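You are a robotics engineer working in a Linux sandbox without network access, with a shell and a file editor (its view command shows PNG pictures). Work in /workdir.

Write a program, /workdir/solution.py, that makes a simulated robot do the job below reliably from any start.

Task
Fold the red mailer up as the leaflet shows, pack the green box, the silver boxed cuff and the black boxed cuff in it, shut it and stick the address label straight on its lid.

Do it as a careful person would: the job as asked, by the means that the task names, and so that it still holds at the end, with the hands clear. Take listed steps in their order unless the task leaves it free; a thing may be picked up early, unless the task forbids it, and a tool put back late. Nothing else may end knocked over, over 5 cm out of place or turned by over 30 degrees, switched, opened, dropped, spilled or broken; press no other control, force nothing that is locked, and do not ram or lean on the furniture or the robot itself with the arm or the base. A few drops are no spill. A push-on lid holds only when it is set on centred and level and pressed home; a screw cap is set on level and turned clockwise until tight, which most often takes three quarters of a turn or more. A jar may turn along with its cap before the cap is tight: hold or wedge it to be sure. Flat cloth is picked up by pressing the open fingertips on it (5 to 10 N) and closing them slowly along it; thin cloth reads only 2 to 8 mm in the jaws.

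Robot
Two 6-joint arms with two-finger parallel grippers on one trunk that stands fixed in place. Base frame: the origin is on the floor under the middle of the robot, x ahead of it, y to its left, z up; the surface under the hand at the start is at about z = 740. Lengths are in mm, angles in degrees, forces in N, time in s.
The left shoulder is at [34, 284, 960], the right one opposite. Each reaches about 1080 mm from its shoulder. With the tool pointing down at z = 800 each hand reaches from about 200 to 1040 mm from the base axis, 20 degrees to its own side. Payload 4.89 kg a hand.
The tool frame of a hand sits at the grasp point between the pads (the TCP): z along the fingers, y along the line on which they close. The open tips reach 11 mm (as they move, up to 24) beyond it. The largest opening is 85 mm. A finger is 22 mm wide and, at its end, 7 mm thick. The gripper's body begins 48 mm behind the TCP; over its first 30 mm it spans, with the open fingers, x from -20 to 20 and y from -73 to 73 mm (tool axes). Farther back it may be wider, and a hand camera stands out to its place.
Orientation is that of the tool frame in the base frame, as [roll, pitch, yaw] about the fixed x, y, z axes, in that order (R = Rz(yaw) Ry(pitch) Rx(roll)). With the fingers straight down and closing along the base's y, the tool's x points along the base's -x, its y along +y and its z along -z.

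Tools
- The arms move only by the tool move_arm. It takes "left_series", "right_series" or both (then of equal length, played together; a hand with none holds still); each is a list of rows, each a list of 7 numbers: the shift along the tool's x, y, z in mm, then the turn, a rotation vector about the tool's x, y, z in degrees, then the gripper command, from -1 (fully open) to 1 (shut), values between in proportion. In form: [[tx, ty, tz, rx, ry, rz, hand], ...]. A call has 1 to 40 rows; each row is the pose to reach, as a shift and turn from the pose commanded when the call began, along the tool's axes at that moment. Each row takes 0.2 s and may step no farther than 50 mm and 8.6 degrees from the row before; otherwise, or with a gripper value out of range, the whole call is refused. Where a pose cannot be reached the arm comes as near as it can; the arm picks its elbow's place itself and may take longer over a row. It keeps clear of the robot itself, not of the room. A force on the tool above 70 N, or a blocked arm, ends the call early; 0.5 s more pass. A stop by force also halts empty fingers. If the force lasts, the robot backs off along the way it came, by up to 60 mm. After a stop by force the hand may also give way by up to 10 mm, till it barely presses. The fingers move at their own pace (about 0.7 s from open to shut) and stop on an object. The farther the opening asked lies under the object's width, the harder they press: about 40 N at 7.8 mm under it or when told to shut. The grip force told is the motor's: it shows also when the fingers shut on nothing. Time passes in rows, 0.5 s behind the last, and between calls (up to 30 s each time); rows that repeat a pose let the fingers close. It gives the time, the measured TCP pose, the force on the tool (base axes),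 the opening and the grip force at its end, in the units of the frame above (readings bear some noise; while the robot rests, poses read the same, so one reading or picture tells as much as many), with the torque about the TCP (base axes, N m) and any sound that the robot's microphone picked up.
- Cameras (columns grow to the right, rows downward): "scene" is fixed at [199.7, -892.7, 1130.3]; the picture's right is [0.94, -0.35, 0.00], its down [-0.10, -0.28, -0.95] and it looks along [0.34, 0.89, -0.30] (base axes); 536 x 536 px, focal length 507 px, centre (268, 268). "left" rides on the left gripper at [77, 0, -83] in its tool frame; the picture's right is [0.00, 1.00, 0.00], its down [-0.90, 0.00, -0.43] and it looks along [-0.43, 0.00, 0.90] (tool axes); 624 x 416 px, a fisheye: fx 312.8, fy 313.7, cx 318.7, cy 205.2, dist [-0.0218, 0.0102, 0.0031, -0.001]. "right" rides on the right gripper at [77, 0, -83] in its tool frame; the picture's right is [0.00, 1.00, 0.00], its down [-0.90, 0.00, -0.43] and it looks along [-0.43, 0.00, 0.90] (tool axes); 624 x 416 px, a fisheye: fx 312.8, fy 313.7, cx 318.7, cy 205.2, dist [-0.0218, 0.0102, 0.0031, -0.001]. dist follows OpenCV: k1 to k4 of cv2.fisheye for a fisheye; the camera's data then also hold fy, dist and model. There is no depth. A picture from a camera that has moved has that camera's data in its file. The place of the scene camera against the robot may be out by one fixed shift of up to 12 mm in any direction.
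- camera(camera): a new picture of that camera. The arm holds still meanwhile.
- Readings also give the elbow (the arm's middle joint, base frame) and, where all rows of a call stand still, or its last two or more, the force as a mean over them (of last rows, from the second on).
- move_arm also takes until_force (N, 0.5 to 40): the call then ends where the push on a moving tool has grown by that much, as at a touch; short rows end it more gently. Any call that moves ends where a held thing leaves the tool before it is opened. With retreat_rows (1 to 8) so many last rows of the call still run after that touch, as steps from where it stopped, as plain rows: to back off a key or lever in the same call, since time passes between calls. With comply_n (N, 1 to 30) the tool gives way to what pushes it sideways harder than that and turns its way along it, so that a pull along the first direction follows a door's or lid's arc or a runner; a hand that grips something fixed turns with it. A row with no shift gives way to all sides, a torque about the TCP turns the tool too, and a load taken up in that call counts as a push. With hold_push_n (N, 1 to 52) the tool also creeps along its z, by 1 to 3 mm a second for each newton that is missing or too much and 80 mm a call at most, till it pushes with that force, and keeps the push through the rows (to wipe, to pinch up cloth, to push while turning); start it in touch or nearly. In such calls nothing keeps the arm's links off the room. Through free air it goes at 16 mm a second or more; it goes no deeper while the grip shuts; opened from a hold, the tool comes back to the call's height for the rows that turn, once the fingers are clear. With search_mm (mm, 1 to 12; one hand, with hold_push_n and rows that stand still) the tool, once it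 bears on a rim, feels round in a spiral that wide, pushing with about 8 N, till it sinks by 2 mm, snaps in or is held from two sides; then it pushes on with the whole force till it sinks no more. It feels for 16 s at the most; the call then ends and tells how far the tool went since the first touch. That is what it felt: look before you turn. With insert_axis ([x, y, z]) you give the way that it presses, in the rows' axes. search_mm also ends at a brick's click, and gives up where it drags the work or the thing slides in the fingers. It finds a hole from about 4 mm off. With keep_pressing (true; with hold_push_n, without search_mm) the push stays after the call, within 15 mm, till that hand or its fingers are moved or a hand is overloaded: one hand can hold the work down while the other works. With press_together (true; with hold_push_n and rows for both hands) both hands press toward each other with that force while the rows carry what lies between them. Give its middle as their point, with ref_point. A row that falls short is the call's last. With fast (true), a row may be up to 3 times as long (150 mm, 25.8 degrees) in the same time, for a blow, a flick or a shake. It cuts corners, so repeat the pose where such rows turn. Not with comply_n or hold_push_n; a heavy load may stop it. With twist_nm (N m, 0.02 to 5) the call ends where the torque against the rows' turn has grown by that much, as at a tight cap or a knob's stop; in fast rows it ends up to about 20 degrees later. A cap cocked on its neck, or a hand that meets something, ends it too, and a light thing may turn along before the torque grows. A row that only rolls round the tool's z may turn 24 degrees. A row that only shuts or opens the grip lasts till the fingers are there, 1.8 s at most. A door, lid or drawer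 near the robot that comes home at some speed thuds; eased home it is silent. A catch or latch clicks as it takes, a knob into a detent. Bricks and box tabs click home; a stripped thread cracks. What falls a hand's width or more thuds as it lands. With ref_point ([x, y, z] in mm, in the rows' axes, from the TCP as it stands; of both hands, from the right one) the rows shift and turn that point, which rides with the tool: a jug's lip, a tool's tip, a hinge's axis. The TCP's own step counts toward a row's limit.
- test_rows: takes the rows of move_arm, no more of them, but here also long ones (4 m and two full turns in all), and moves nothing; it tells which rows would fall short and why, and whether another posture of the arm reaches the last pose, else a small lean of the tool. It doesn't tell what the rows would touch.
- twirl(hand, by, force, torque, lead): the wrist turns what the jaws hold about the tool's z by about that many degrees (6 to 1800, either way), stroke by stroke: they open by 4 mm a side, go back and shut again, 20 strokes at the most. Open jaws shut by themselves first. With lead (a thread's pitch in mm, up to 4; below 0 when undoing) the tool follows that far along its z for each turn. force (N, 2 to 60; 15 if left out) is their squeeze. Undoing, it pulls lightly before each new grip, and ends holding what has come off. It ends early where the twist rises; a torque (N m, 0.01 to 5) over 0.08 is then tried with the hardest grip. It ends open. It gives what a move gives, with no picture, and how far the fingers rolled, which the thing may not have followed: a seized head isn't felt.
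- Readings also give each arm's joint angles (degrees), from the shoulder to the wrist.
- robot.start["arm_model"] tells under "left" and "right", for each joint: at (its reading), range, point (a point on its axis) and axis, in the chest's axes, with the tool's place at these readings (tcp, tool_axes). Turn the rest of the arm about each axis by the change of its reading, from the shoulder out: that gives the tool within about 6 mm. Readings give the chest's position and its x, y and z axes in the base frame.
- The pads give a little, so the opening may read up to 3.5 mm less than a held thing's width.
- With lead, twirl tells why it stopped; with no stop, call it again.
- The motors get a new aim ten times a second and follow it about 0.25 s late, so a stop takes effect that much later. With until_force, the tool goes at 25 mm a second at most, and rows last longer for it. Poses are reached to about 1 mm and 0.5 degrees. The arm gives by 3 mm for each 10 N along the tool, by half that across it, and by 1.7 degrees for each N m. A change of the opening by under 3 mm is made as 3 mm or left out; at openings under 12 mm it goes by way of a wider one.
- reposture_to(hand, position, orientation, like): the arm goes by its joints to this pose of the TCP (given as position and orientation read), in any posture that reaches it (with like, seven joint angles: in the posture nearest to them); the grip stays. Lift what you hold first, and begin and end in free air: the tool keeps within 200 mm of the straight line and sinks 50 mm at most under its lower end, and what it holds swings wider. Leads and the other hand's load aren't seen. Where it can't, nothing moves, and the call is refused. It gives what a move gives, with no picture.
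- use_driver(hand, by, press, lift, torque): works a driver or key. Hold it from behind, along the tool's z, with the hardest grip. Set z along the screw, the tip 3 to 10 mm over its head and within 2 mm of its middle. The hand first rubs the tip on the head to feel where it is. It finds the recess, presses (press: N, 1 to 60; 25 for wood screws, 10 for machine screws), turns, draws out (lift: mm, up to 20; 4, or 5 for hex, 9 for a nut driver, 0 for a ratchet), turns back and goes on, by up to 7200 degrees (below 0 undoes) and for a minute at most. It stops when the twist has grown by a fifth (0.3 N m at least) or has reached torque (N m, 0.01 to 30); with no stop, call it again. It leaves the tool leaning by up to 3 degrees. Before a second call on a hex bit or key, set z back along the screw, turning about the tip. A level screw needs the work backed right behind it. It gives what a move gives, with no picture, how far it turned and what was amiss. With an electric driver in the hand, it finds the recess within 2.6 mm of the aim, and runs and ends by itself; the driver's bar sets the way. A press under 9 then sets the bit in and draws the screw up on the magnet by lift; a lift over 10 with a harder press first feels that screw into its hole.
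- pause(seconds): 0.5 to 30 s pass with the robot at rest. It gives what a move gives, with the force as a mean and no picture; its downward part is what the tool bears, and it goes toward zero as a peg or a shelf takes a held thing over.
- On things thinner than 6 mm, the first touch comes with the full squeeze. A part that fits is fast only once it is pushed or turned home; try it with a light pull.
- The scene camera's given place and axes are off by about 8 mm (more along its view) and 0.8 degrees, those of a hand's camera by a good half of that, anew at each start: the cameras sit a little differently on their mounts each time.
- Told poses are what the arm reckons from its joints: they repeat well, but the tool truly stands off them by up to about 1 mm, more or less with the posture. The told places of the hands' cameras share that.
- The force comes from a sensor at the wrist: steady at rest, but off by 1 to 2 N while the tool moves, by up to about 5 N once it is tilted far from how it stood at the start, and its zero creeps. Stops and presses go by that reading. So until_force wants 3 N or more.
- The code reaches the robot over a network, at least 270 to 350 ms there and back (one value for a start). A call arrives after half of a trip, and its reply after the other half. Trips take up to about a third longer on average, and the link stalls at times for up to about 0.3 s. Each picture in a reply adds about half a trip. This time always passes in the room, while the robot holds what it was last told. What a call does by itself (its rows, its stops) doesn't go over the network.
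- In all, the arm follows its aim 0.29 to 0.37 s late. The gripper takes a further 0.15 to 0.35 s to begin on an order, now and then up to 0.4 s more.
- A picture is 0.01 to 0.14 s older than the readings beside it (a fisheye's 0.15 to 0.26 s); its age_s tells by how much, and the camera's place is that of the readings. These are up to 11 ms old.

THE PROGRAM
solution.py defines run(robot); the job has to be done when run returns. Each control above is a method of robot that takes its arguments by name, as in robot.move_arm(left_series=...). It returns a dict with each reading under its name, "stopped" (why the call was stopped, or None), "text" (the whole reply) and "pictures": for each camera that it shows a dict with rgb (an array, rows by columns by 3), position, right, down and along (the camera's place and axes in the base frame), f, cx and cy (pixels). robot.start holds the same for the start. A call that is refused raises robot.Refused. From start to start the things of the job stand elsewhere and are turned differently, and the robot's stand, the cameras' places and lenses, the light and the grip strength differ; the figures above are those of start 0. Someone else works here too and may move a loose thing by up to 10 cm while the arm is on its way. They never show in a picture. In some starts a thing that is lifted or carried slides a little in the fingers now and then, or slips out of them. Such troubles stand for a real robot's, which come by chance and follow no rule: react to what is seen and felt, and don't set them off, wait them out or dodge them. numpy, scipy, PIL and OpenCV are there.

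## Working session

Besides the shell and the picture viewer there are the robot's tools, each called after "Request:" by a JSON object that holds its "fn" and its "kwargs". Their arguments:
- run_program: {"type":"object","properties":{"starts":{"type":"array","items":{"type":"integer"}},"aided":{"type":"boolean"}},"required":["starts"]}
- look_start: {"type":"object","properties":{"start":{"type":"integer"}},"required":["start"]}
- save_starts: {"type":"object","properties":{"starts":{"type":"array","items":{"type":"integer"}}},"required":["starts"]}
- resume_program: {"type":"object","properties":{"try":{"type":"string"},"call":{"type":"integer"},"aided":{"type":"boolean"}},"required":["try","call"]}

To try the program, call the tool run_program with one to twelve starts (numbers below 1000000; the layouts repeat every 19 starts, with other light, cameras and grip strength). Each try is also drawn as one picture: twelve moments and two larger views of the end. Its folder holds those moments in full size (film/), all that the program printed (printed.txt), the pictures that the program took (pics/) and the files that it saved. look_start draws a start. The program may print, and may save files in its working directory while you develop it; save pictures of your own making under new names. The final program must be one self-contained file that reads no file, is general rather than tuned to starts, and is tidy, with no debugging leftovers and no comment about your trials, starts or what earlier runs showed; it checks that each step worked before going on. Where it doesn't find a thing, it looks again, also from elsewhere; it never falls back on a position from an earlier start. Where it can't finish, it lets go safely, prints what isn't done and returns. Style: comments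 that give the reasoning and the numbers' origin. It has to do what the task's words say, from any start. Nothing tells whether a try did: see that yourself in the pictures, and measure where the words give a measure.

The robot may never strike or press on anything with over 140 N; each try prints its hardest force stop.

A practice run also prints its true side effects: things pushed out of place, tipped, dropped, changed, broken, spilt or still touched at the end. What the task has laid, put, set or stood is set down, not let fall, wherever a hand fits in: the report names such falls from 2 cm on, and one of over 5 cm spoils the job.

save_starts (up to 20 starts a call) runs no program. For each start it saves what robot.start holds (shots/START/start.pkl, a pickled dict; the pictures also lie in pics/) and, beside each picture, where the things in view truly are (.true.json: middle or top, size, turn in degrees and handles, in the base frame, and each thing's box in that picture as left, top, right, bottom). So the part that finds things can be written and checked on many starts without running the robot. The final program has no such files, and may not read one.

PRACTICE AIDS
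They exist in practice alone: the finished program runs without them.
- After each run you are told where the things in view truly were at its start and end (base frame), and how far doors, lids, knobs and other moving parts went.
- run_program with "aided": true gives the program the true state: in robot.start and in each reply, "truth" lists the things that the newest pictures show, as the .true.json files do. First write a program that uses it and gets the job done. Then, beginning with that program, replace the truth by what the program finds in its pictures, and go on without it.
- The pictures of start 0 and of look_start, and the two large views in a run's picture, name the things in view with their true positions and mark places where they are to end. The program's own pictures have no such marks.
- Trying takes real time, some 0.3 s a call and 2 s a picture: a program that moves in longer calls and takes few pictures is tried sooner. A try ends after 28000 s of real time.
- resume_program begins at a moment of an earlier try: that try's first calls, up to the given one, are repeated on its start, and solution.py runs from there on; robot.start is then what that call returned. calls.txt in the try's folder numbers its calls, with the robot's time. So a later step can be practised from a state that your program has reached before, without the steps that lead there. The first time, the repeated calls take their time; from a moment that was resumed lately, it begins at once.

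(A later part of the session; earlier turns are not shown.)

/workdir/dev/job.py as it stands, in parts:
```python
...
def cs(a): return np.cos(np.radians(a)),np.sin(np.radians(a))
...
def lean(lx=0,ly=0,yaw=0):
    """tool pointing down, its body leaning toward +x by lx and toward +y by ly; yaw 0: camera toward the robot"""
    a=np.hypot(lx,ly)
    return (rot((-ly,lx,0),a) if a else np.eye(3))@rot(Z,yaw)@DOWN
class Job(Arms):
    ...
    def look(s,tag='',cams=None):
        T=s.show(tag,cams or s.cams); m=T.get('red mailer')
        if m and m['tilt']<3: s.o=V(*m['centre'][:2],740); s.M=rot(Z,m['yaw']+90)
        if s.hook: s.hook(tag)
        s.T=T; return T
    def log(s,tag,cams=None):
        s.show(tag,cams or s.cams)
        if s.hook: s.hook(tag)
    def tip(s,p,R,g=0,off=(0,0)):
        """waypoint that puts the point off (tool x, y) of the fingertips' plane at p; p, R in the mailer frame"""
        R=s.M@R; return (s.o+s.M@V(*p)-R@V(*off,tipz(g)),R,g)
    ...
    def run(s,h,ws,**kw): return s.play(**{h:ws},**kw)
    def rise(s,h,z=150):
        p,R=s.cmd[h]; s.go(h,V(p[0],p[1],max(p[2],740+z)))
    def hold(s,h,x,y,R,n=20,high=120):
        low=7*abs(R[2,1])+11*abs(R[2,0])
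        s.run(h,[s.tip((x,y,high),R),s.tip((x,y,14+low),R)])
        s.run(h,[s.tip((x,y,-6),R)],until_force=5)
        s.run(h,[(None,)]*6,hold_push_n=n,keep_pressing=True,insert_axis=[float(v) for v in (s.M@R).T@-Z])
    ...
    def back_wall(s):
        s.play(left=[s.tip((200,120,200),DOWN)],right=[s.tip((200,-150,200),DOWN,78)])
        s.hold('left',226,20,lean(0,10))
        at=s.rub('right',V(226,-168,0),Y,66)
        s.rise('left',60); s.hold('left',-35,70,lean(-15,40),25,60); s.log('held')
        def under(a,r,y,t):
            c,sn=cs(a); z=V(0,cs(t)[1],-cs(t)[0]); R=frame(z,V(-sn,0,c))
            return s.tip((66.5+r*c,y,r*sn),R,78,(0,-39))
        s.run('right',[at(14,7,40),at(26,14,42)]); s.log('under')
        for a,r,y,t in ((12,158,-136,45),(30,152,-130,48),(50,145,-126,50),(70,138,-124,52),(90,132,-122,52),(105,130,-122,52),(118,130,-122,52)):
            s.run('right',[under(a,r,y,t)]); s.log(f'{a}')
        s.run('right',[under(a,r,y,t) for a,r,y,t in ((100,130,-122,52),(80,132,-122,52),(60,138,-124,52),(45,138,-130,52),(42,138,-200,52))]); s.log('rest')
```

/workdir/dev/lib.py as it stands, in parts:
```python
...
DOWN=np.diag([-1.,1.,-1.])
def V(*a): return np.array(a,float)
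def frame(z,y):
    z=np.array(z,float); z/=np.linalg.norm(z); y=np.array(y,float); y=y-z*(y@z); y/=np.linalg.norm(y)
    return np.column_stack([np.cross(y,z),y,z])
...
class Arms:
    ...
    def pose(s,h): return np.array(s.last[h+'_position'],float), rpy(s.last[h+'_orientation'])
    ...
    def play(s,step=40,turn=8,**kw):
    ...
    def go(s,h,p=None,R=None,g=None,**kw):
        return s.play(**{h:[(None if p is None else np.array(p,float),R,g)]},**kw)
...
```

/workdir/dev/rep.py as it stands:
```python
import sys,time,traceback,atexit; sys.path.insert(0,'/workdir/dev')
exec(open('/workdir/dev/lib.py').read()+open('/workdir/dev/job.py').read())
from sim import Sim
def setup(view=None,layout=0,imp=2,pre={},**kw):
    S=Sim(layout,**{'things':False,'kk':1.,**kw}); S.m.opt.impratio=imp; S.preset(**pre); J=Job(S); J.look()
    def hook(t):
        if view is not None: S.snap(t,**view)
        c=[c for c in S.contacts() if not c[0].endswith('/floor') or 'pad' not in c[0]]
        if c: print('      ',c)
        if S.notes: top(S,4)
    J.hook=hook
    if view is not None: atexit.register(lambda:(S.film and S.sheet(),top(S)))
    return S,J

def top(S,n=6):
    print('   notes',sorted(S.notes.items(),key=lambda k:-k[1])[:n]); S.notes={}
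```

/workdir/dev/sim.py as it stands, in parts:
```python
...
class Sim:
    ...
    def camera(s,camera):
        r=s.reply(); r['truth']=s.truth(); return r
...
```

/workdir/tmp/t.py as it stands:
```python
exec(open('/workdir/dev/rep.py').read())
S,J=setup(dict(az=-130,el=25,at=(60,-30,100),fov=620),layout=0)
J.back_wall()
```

View /workdir/tmp/a.png

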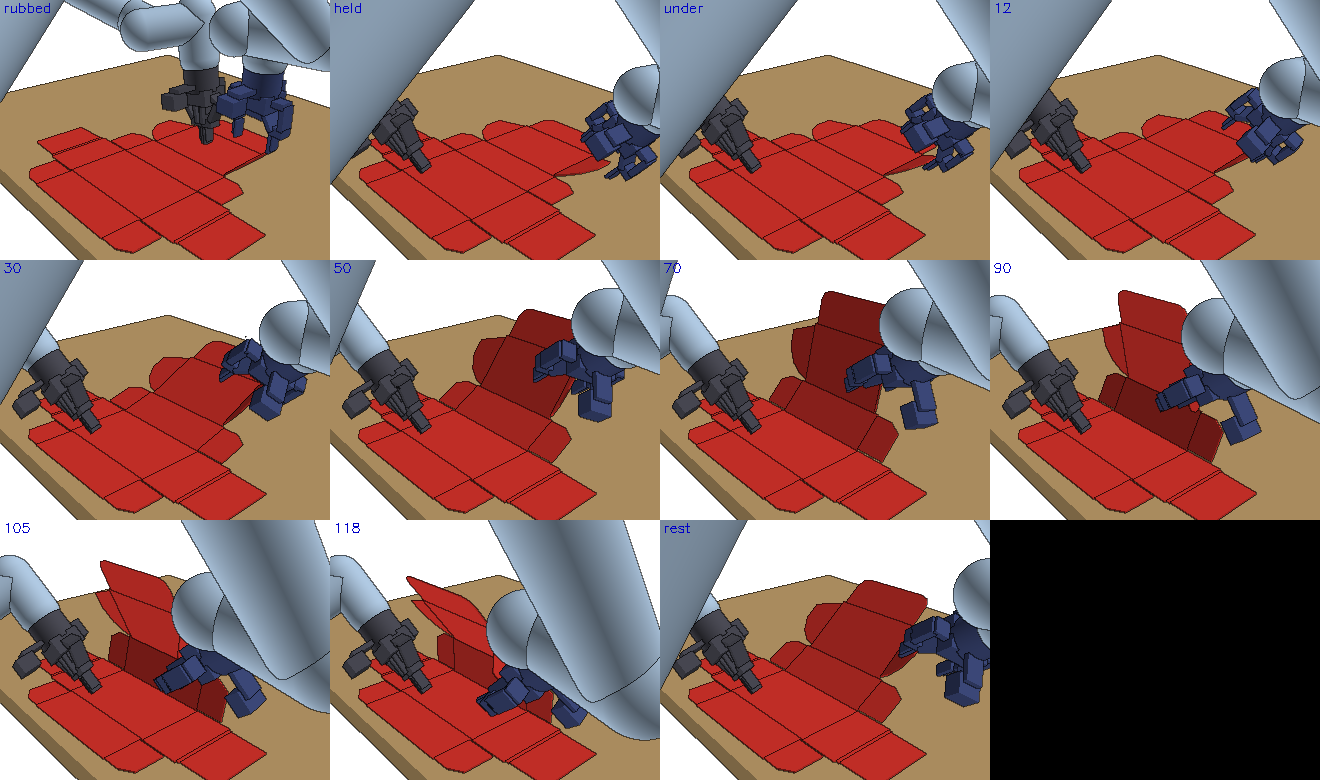

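```bash
cd /workdir && python3 - <<'E'
s=open('dev/job.py').read()
a=s.index("        for a,r,y,t in ((12,158")
s=s[:a]+'''        path=[(12,158,-136,45),(30,152,-130,48),(50,145,-126,50),(70,138,-124,52),(90,132,-122,52),(105,130,-122,52),(118,130,-122,52)]
        s.run('right',[under(*k) for k in path]); s.log('lifted')
        s.run('right',[under(*k) for k in path[-2:0:-1]]+[under(20,152,-150,48),under(20,152,-240,48)]); s.log('rest')
        def behind(a,r,y,z):
            c,sn=cs(a); R=frame(z,V(-sn,0,c))
            return s.tip((66.5+r*c,y,r*sn),R,0,(0,7))
        z0=(-.3,.75,-.58)
        s.run('right',[behind(18,120,-240,z0),behind(18,115,-150,z0)]); s.log('in')
        for k in ((22,110,-100,z0),(40,105,-88,(-.42,.73,-.53)),(60,98,-85,(-.5,.7,-.5)),(75,82,-80,(-.5,.68,-.53)),(90,68,-75,(-.45,.65,-.6)),(105,68,-70,(-.4,.6,-.7)),(120,68,-65,(-.35,.5,-.8))):
            s.run('right',[behind(*k)]); s.log(str(k[0]))
        s.run('left',[s.tip((-50,150,70),lean(-15,40)),s.tip((-60,260,160),lean(-15,40))]); s.log('free')
        for k in ((135,66,-55,(-.25,.4,-.87)),(150,66,-45,(-.15,.3,-.93)),(160,66,-40,(-.1,.25,-.95))):
            s.run('right',[behind(*k)]); s.log(str(k[0]))
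'''
open('dev/job.py','w').write(s)
E
time python3 tmp/t.py | tail -n +8
```

```text
lifted | ([531.0, -26.6, 741.6], -88.4, 0) bw=86 l=40 rlw=64 | F [-0.3  0.3 25. ] [ 0.6 -1.9  0.9]
       [('right pad-1/right lid wing', 1.8)]
rest | ([531.2, -26.1, 741.6], -88.2, 0) bw=27 low=1 l=9 rlw=26 | F [-0.  0. 25.] [ 0. -0.  0.]
in | ([531.2, -26.1, 741.6], -88.2, 0) bw=28 low=1 l=9 rlw=26 | F [-0. -0. 25.] [-0.  0. -0.]
22 | ([531.4, -26.0, 741.6], -88.1, 0) bw=30 low=1 l=9 rlw=42 | F [ 0.   0.1 25. ] [ 0.1 -0.7 -0. ]
       [('right link1/right lid wing', 0.4)]
   notes [('touch right link1/right lid wing', 0.4)]
40 | ([531.7, -25.7, 741.6], -87.9, 0) bw=44 low=1 l=11 rlw=35 | F [-0.   0.1 25. ] [ 0.3 -0.4 -0.1]
       [('right follower1/right lid wing', 0.6)]
   notes [('touch right follower1/right lid wing', 1.4), ('touch right link1/right lid wing', 0.9)]
60 | ([531.4, -25.7, 741.6], -88.0, 0) bw=61 low=1 l=14 rlw=31 | F [-0.2  0.1 25. ] [ 1.  -0.4  0.1]
       [('right back1/right lid wing', 1.3)]
   notes [('touch right follower1/right lid wing', 0.9)]
75 | ([530.6, -25.9, 741.6], -88.4, 0) bw=77 l=15 rlw=31 | F [-0.6  0.  25. ] [ 1.9 -0.2  1.4]
       [('right back1/back wall', 2.5), ('right back1/lid', 1.8)]
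90 | ([529.2, -26.5, 741.6], -89.1, 0) bw=90 l=16 rlw=31 | F [-0.9 -0.1 25. ] [ 2.2 -0.4  0.6]
       [('right back1/back wall', 2.2)]
105 | ([527.8, -27.1, 741.6], -89.8, 0) bw=103 l=17 rlw=31 | F [-0.7 -0.  25. ] [ 1.7 -0.3  1. ]
       [('right back1/back wall', 1.7)]
120 | ([526.5, -27.5, 741.6], -90.4, 0) bw=117 llw=-4 l=12 rlw=31 | F [-1.   0.1 25. ] [ 1.7 -0.8  2.5]
       [('right pad1/back wall', 2.8), ('left plug/left lid wing', 0.4)]
   notes [('touch left plug/left lid wing', 0.4)]
free | ([435.1, 11.3, 741.7], -113.2, 0) bw=52 lfe=1 llw=-4 low=1 l=12 rlw=30 | F [-0.  0.  0.] [-0.  0. -0.]
135 | ([431.3, 13.5, 741.7], -113.9, 0) bw=57 lfe=1 llw=-4 low=1 l=12 rlw=30 | F [-0.  0.  0.] [ 0.3 -0.2  0. ]
       [('right plug/lid', 0.3)]
150 | ([416.4, 23.2, 741.7], -116.4, 0) bw=60 lfe=1 llw=-4 l=13 rlw=30 | F [-0.  0.  0.] [ 0.3 -0.2  0. ]
       [('right plug/lid', 0.3)]
   notes [('near right arm4/tuck flap', 3.9), ('touch right plug/lid', 0.9)]
160 | ([409.2, 26.7, 741.7], -118.3, 0) bw=61 lfe=1 llw=-4 l=13 rlw=30 | F [0. 0. 0.] [ 0.3 -0.2  0.1]
       [('right plug/lid', 0.3)]
   notes [('near right arm4/tuck flap', 19.8), ('near right arm5/tuck flap', 2.1), ('touch right plug/lid', 0.6)]
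   notes []
real	0m14.967s
user	0m14.383s
sys	0m0.100s
```

View /workdir/tmp/a.png

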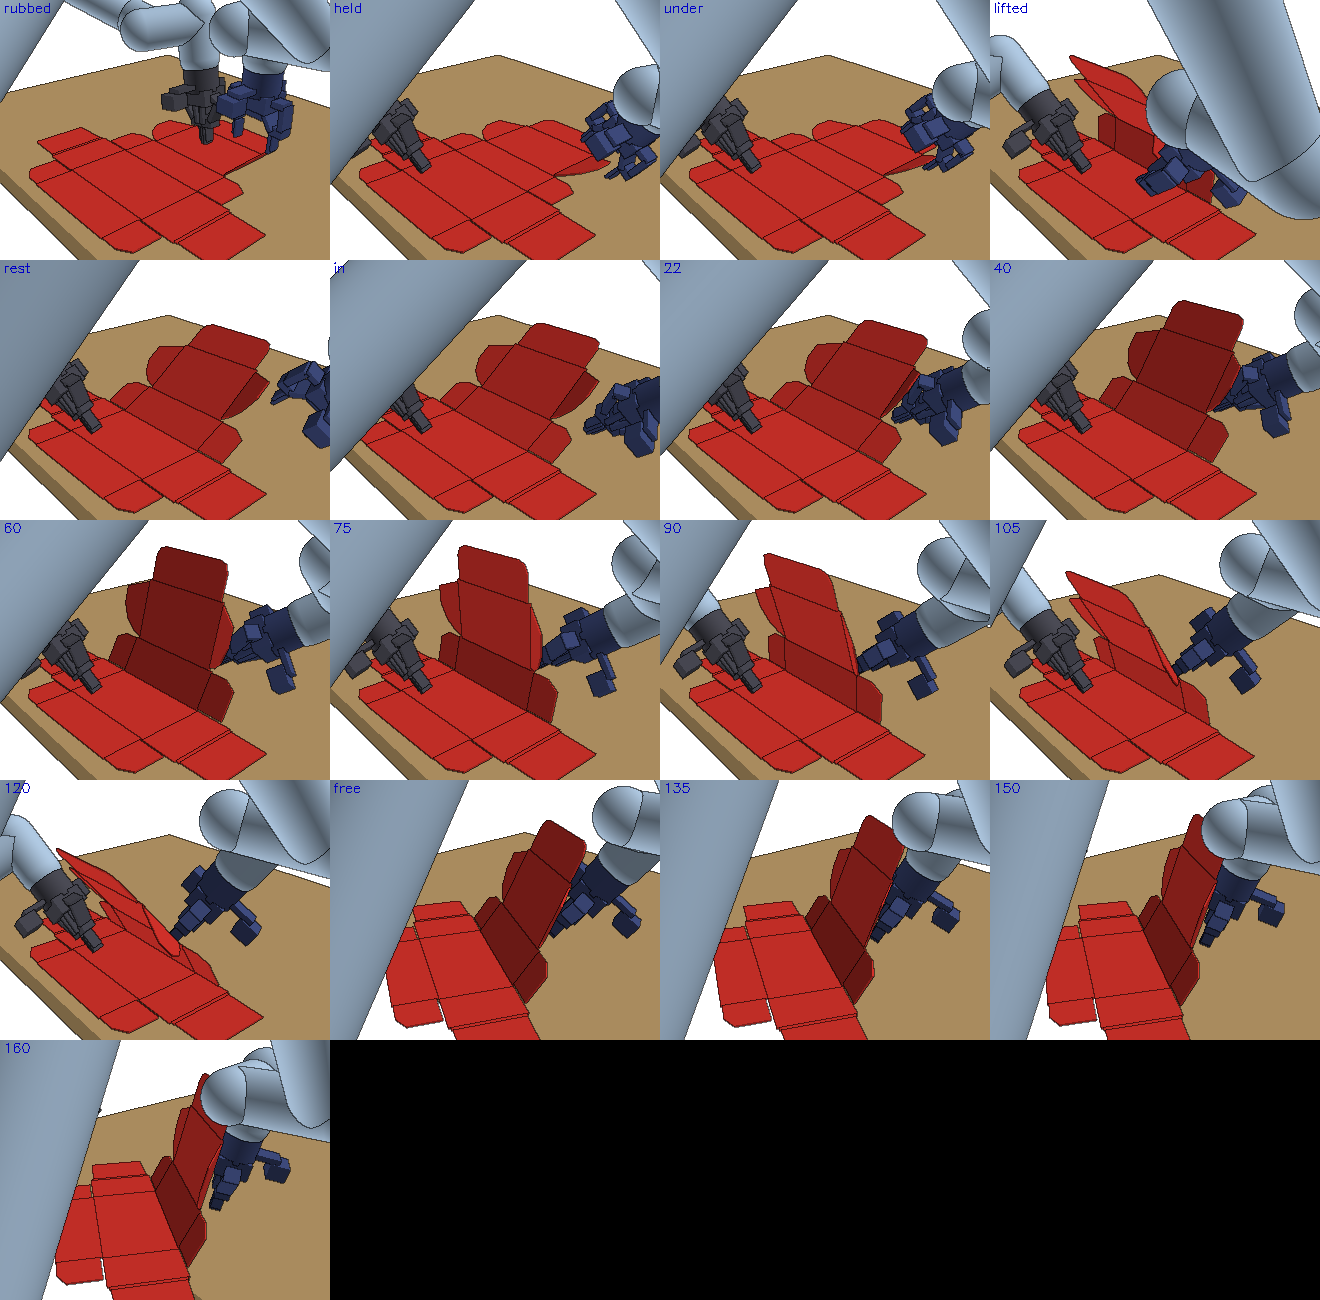

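```bash
cd /workdir && python3 - <<'E'
s=open('dev/job.py').read()
s=s.replace("s.hold('left',-35,70,lean(-15,40),25,60)","s.hold('left',-45,15,lean(-12,8,-30),30,60)")
a=s.index("        path=[(12,158")
s=s[:a]+'''        path=[(12,158,-136,45),(30,152,-130,48),(50,145,-126,50),(70,138,-124,52),(90,132,-122,52),(98,130,-122,52)]
        s.run('right',[under(*k) for k in path]); s.log('lifted')
        s.run('right',[under(*k) for k in path[-2:0:-1]]+[under(15,152,-145,46),under(15,152,-240,46)]); s.log('rest')
        def behind(a,r,y,z):
            c,sn=cs(a); R=frame(z,V(-sn,0,c) if a<100 else -X)
            return s.tip((66.5+r*c,y,r*sn),R,0,(0,7))
        z0=(-.3,.75,-.58)
        s.run('right',[behind(10,120,-240,z0),behind(10,115,-150,z0)]); s.log('in')
        path=[(12,110,-105,z0),(25,108,-92,(-.35,.74,-.55)),(40,105,-88,(-.42,.73,-.53)),(60,95,-85,(-.5,.7,-.5)),(75,78,-80,(-.5,.68,-.53)),(90,66,-75,(-.5,.62,-.6)),(105,64,-65,(-.52,.55,-.65)),(120,64,-50,(-.55,.48,-.68)),
              (135,64,-40,(-.55,.4,-.73)),(150,64,-30,(-.55,.35,-.76)),(160,64,-25,(-.55,.3,-.78)),(166,64,-25,(-.55,.3,-.78))]
        for k in path:
            s.run('right',[behind(*k)]); s.log(str(k[0]))
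        s.run('right',[behind(*k) for k in path[-2:3:-1]]); s.log('rest')
'''
open('dev/job.py','w').write(s)
E
time python3 tmp/t.py | tail -n +8
```

```text
lifted | ([530.6, -27.2, 741.5], -88.6, 0) bw=64 l=43 rlw=65 | F [-0.3  0.4 30. ] [ 0.8 -1.8  0.9]
       [('right pad-1/right lid wing', 2.3)]
rest | ([530.5, -27.0, 741.5], -88.5, 0) bw=14 low=1 l=9 rlw=31 | F [-0.  0. 30.] [ 0. -0.  0.]
in | ([530.5, -27.0, 741.5], -88.5, 0) bw=14 low=1 l=9 rlw=31 row=1 | F [-0.  0. 30.] [-0.  0. -0.]
12 | ([530.5, -26.9, 741.5], -88.4, 0) bw=16 low=1 l=9 rlw=50 row=1 | F [-0.1  0.1 30. ] [ 0.1 -0.9 -0. ]
       [('right link1/right lid wing', 0.7)]
   notes [('touch right link1/right lid wing', 0.7)]
25 | ([530.7, -26.4, 741.6], -88.1, 0) bw=29 low=1 l=10 rlw=54 | F [ 0.   0.5 30. ] [ 0.5 -2.  -0.2]
       [('right follower1/right lid wing', 1.9)]
   notes [('touch right follower1/right lid wing', 2.8)]
40 | ([530.7, -26.0, 741.6], -87.9, 0) bw=40 l=16 rlw=43 | F [-0.1  0.4 30. ] [ 0.7 -1.2 -0.1]
       [('right follower1/right lid wing', 1.2)]
   notes [('touch right follower1/right lid wing', 2.3)]
60 | ([530.6, -26.0, 741.5], -87.9, 0) bw=60 l=19 rlw=31 | F [-0.4  0.2 30. ] [ 1.7 -0.5  0.1]
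       [('right back1/right lid wing', 1.5)]
75 | ([530.3, -26.0, 741.5], -88.0, 0) bw=78 l=16 rlw=31 | F [-0.5  0.1 30. ] [ 2.  -0.  -0.3]
       [('right back1/back wall', 1.4)]
90 | ([530.1, -26.0, 741.5], -88.1, 0) bw=92 l=17 rlw=31 | F [-0.6  0.1 30. ] [ 2.4 -0.   0.6]
       [('right back1/back wall', 1.9)]
105 | ([529.8, -25.9, 741.5], -88.2, 0) bw=108 l=14 rlw=31 | F [-0.9  0.4 30. ] [ 3.2 -0.9  2.4]
       [('right pad1/back wall', 4.2)]
   notes [('near left arm5/tuck flap', 20.8), ('near left arm4/tuck flap', 13.8)]
120 | ([529.5, -25.8, 741.5], -88.2, 0) bw=123 l=-8 rlw=31 tf=-1 | F [-1.5  0.6 30. ] [ 3.7 -1.9  4.6]
       [('right pad1/back wall', 5.8), ('left body/tuck flap', 0.5)]
   notes [('near left arm5/tuck flap', 20.4), ('near left arm4/tuck flap', 14.3), ('near left arm5/lid', 0.9), ('touch left body/tuck flap', 0.5)]
135 | ([529.1, -25.6, 741.5], -88.4, 0) bw=138 l=-33 rlw=31 tf=-2 | F [-2.4  0.8 30. ] [ 3.5 -2.6  6.5]
       [('right pad1/back wall', 7.2), ('left plug/lid', 1.3), ('left back ear/left outer wall', 0.2), ('right back ear/right outer wall', 0.3)]
   notes [('near left arm5/tuck flap', 12.6), ('near left arm4/tuck flap', 7.4), ('touch left plug/lid', 1.9)]
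150 | ([528.5, -25.2, 741.5], -88.5, 0) bw=149 lbe=-13 l=-53 rbe=-13 rlw=31 tf=-2 | F [-3.4  1.7 30. ] [ 8.5 -7.4 18. ]
       [('floor/left back ear', 51.7), ('floor/right back ear', 51.7), ('right pad1/back wall', 9.3), ('right pad-1/back wall', 10.5), ('left plug/lid', 1.9), ('left back ear/left outer wall', 3.5), ('right back ear/right outer wall', 3.5)]
   notes [('touch left plug/lid', 1.9)]
160 | ([528.1, -24.8, 741.5], -88.5, 0) bw=163 fw=1 lbe=-76 l=-72 rbe=-76 rlw=30 tf=-2 | F [-3.   1.5 30.1] [ 5.3 -3.9 18.3]
       [('floor/left back ear', 42.0), ('floor/right back ear', 42.0), ('right pad-1/back wall', 19.1), ('left plug/lid', 1.8)]
   notes [('touch left plug/lid', 2.5)]
166 | ([527.9, -24.9, 741.5], -88.6, 0) bw=170 fw=1 lbe=-90 l=-80 rbe=-90 rlw=30 tf=-2 | F [-2.4  0.3 30.1] [ 3.5 -0.  24.5]
       [('floor/left back ear', 63.0), ('floor/right back ear', 127.9), ('right pad-1/back wall', 24.6), ('left plug/lid', 1.4)]
   notes [('touch left plug/lid', 1.4)]
rest | ([527.9, -25.1, 741.5], -88.7, 0) bw=87 fw=1 lbe=-46 l=-29 rbe=-46 rlw=30 tf=-1 | F [-0.1 -0.  30. ] [ 0. -0.  0.]
   notes [('touch right follower1/lid', 1.7), ('touch left plug/lid', 1.6)]
   notes []
real	0m16.290s
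user	0m15.624s
sys	0m0.243s
```

View /workdir/tmp/a.png

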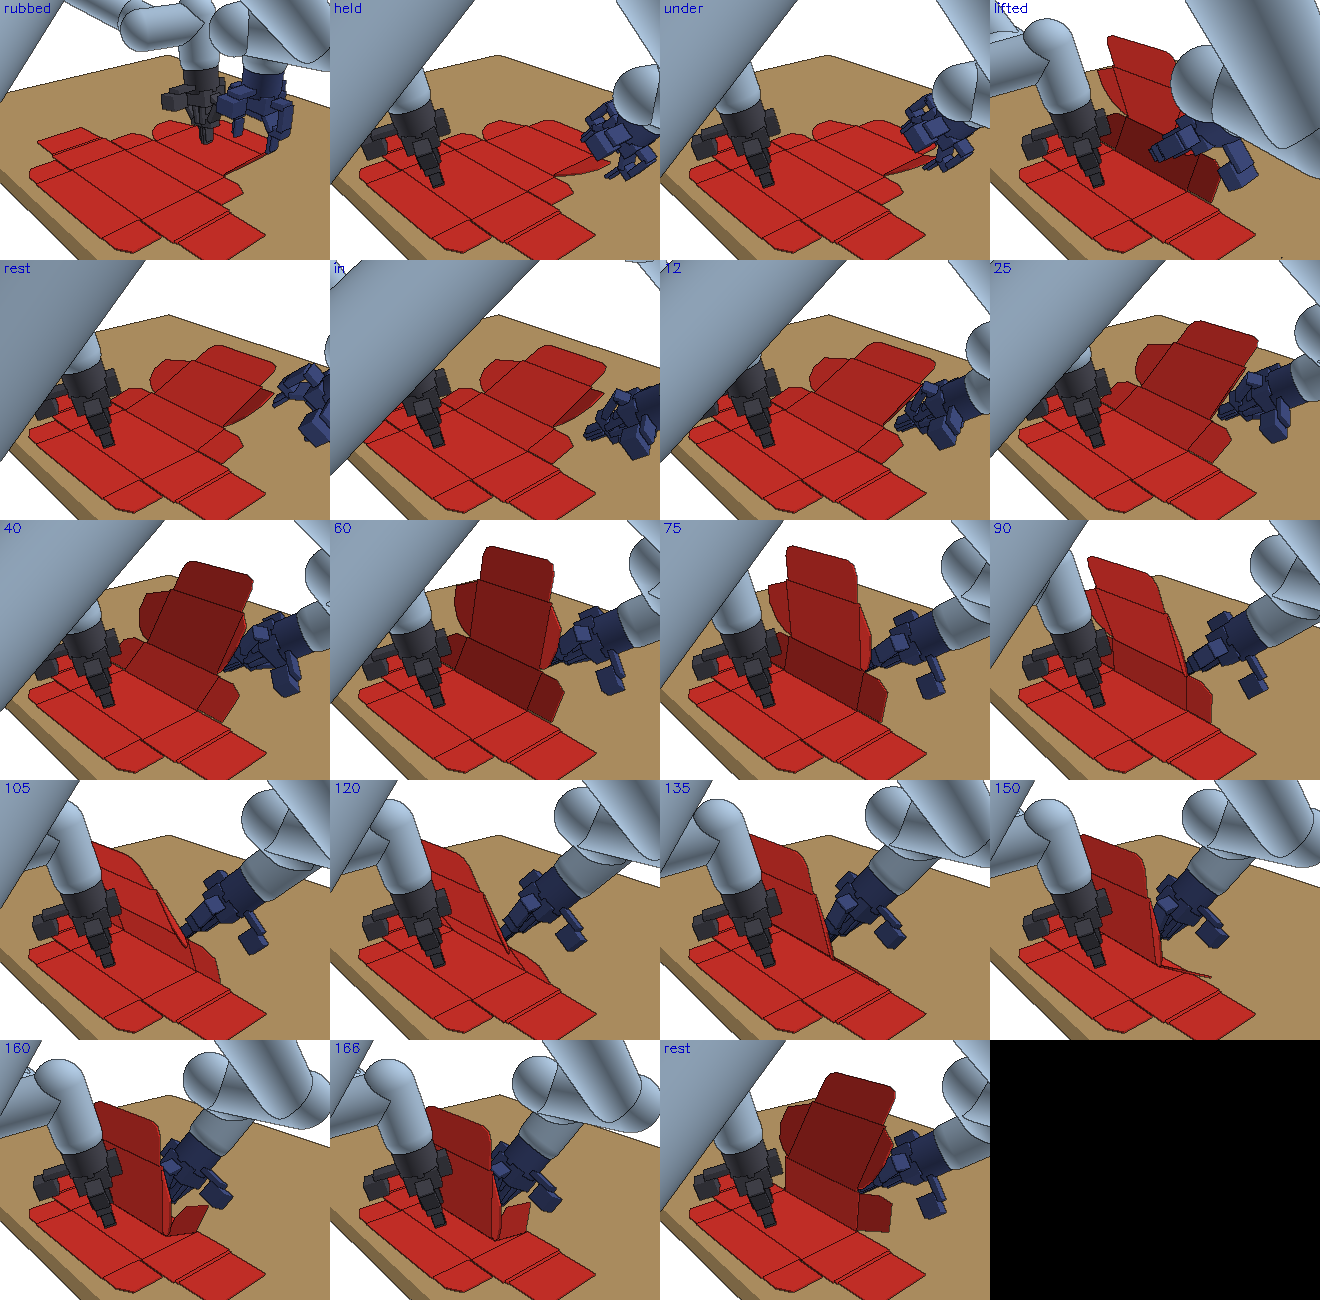

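```bash
cd /workdir && python3 - <<'E'
s=open('dev/job.py').read()
s=s.replace('''        for k in path:
            s.run('right',[behind(*k)]); s.log(str(k[0]))
        s.run('right',[behind(*k) for k in path[-2:3:-1]]); s.log('rest')
''','''        s.run('right',[behind(*k) for k in path[:6]]); s.log('90')
        s.run('right',[behind(*k) for k in path[6:-2]]); s.log('150')
        s.run('right',[behind(*k) for k in path[-2:]]); s.log('166')
        s.run('right',[behind(*k) for k in path[-2:4:-1]]+[behind(65,66,-80,path[4][3]),behind(50,80,-230,path[4][3])]); s.log('rest')
        s.run('left',[s.tip((-50,20,120),lean(-12,8,-30))])
        s.play(left=[s.tip((-50,120,200),DOWN)],right=[s.tip((50,-280,200),DOWN)]); s.look('back wall')
''')
s+='''    def things(s,name,cams):
        L=[]
        for c in cams:
            for t in s.r.camera(camera=c)['truth']:
                if t['name']==name and not any(np.hypot(*(V(*t['centre'][:2])-k[0]))<5 for k in L): L.append((V(*t['centre'][:2]),t['yaw']))
        return L
    def pick(s,h,c,yaw,width,z,high=130):
        R=lean(yaw=(yaw+90)%180-90); g=min(85,width+20)
        s.run(h,[(V(*c,740+high+z),R,g),(V(*c,740+z),R,g)])
        s.run(h,[(None,None,width-5)]*2); print('   grip',s.last[h+'_finger_gap'],s.last[h+'_finger_force'])
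    def put(s,h,c,R,z,high=130):
        s.go(h,V(*c,s.cmd[h][0][2]),R); s.go(h,V(*c,740+z+6))
        s.go(h,V(*c,740+z-8),until_force=4); print('   put',s.pose(h)[0])
        s.run(h,[(None,None,s.gap[h]+18)]*2); s.rise(h,z+high)
    def park(s):
        L=sorted(s.things('boxed cuff',('scene','right')),key=lambda k:k[0][1]); s.parked=[V(690,-630),V(540,-630)]
        for (c,yaw),to in zip(L,s.parked):
            s.pick('right',c,yaw,58,45); s.rise('right',45+85); s.put('right',to,DOWN,45)
'''
open('dev/job.py','w').write(s)
E
cat > tmp/e.py <<'E'
def run(robot,J=None):
    J=J or Job(robot); J.look('start',('scene','left','right'))
    J.park(); J.back_wall()
E
cat dev/lib.py dev/job.py tmp/e.py > solution.py
```

```text
(no output)
```

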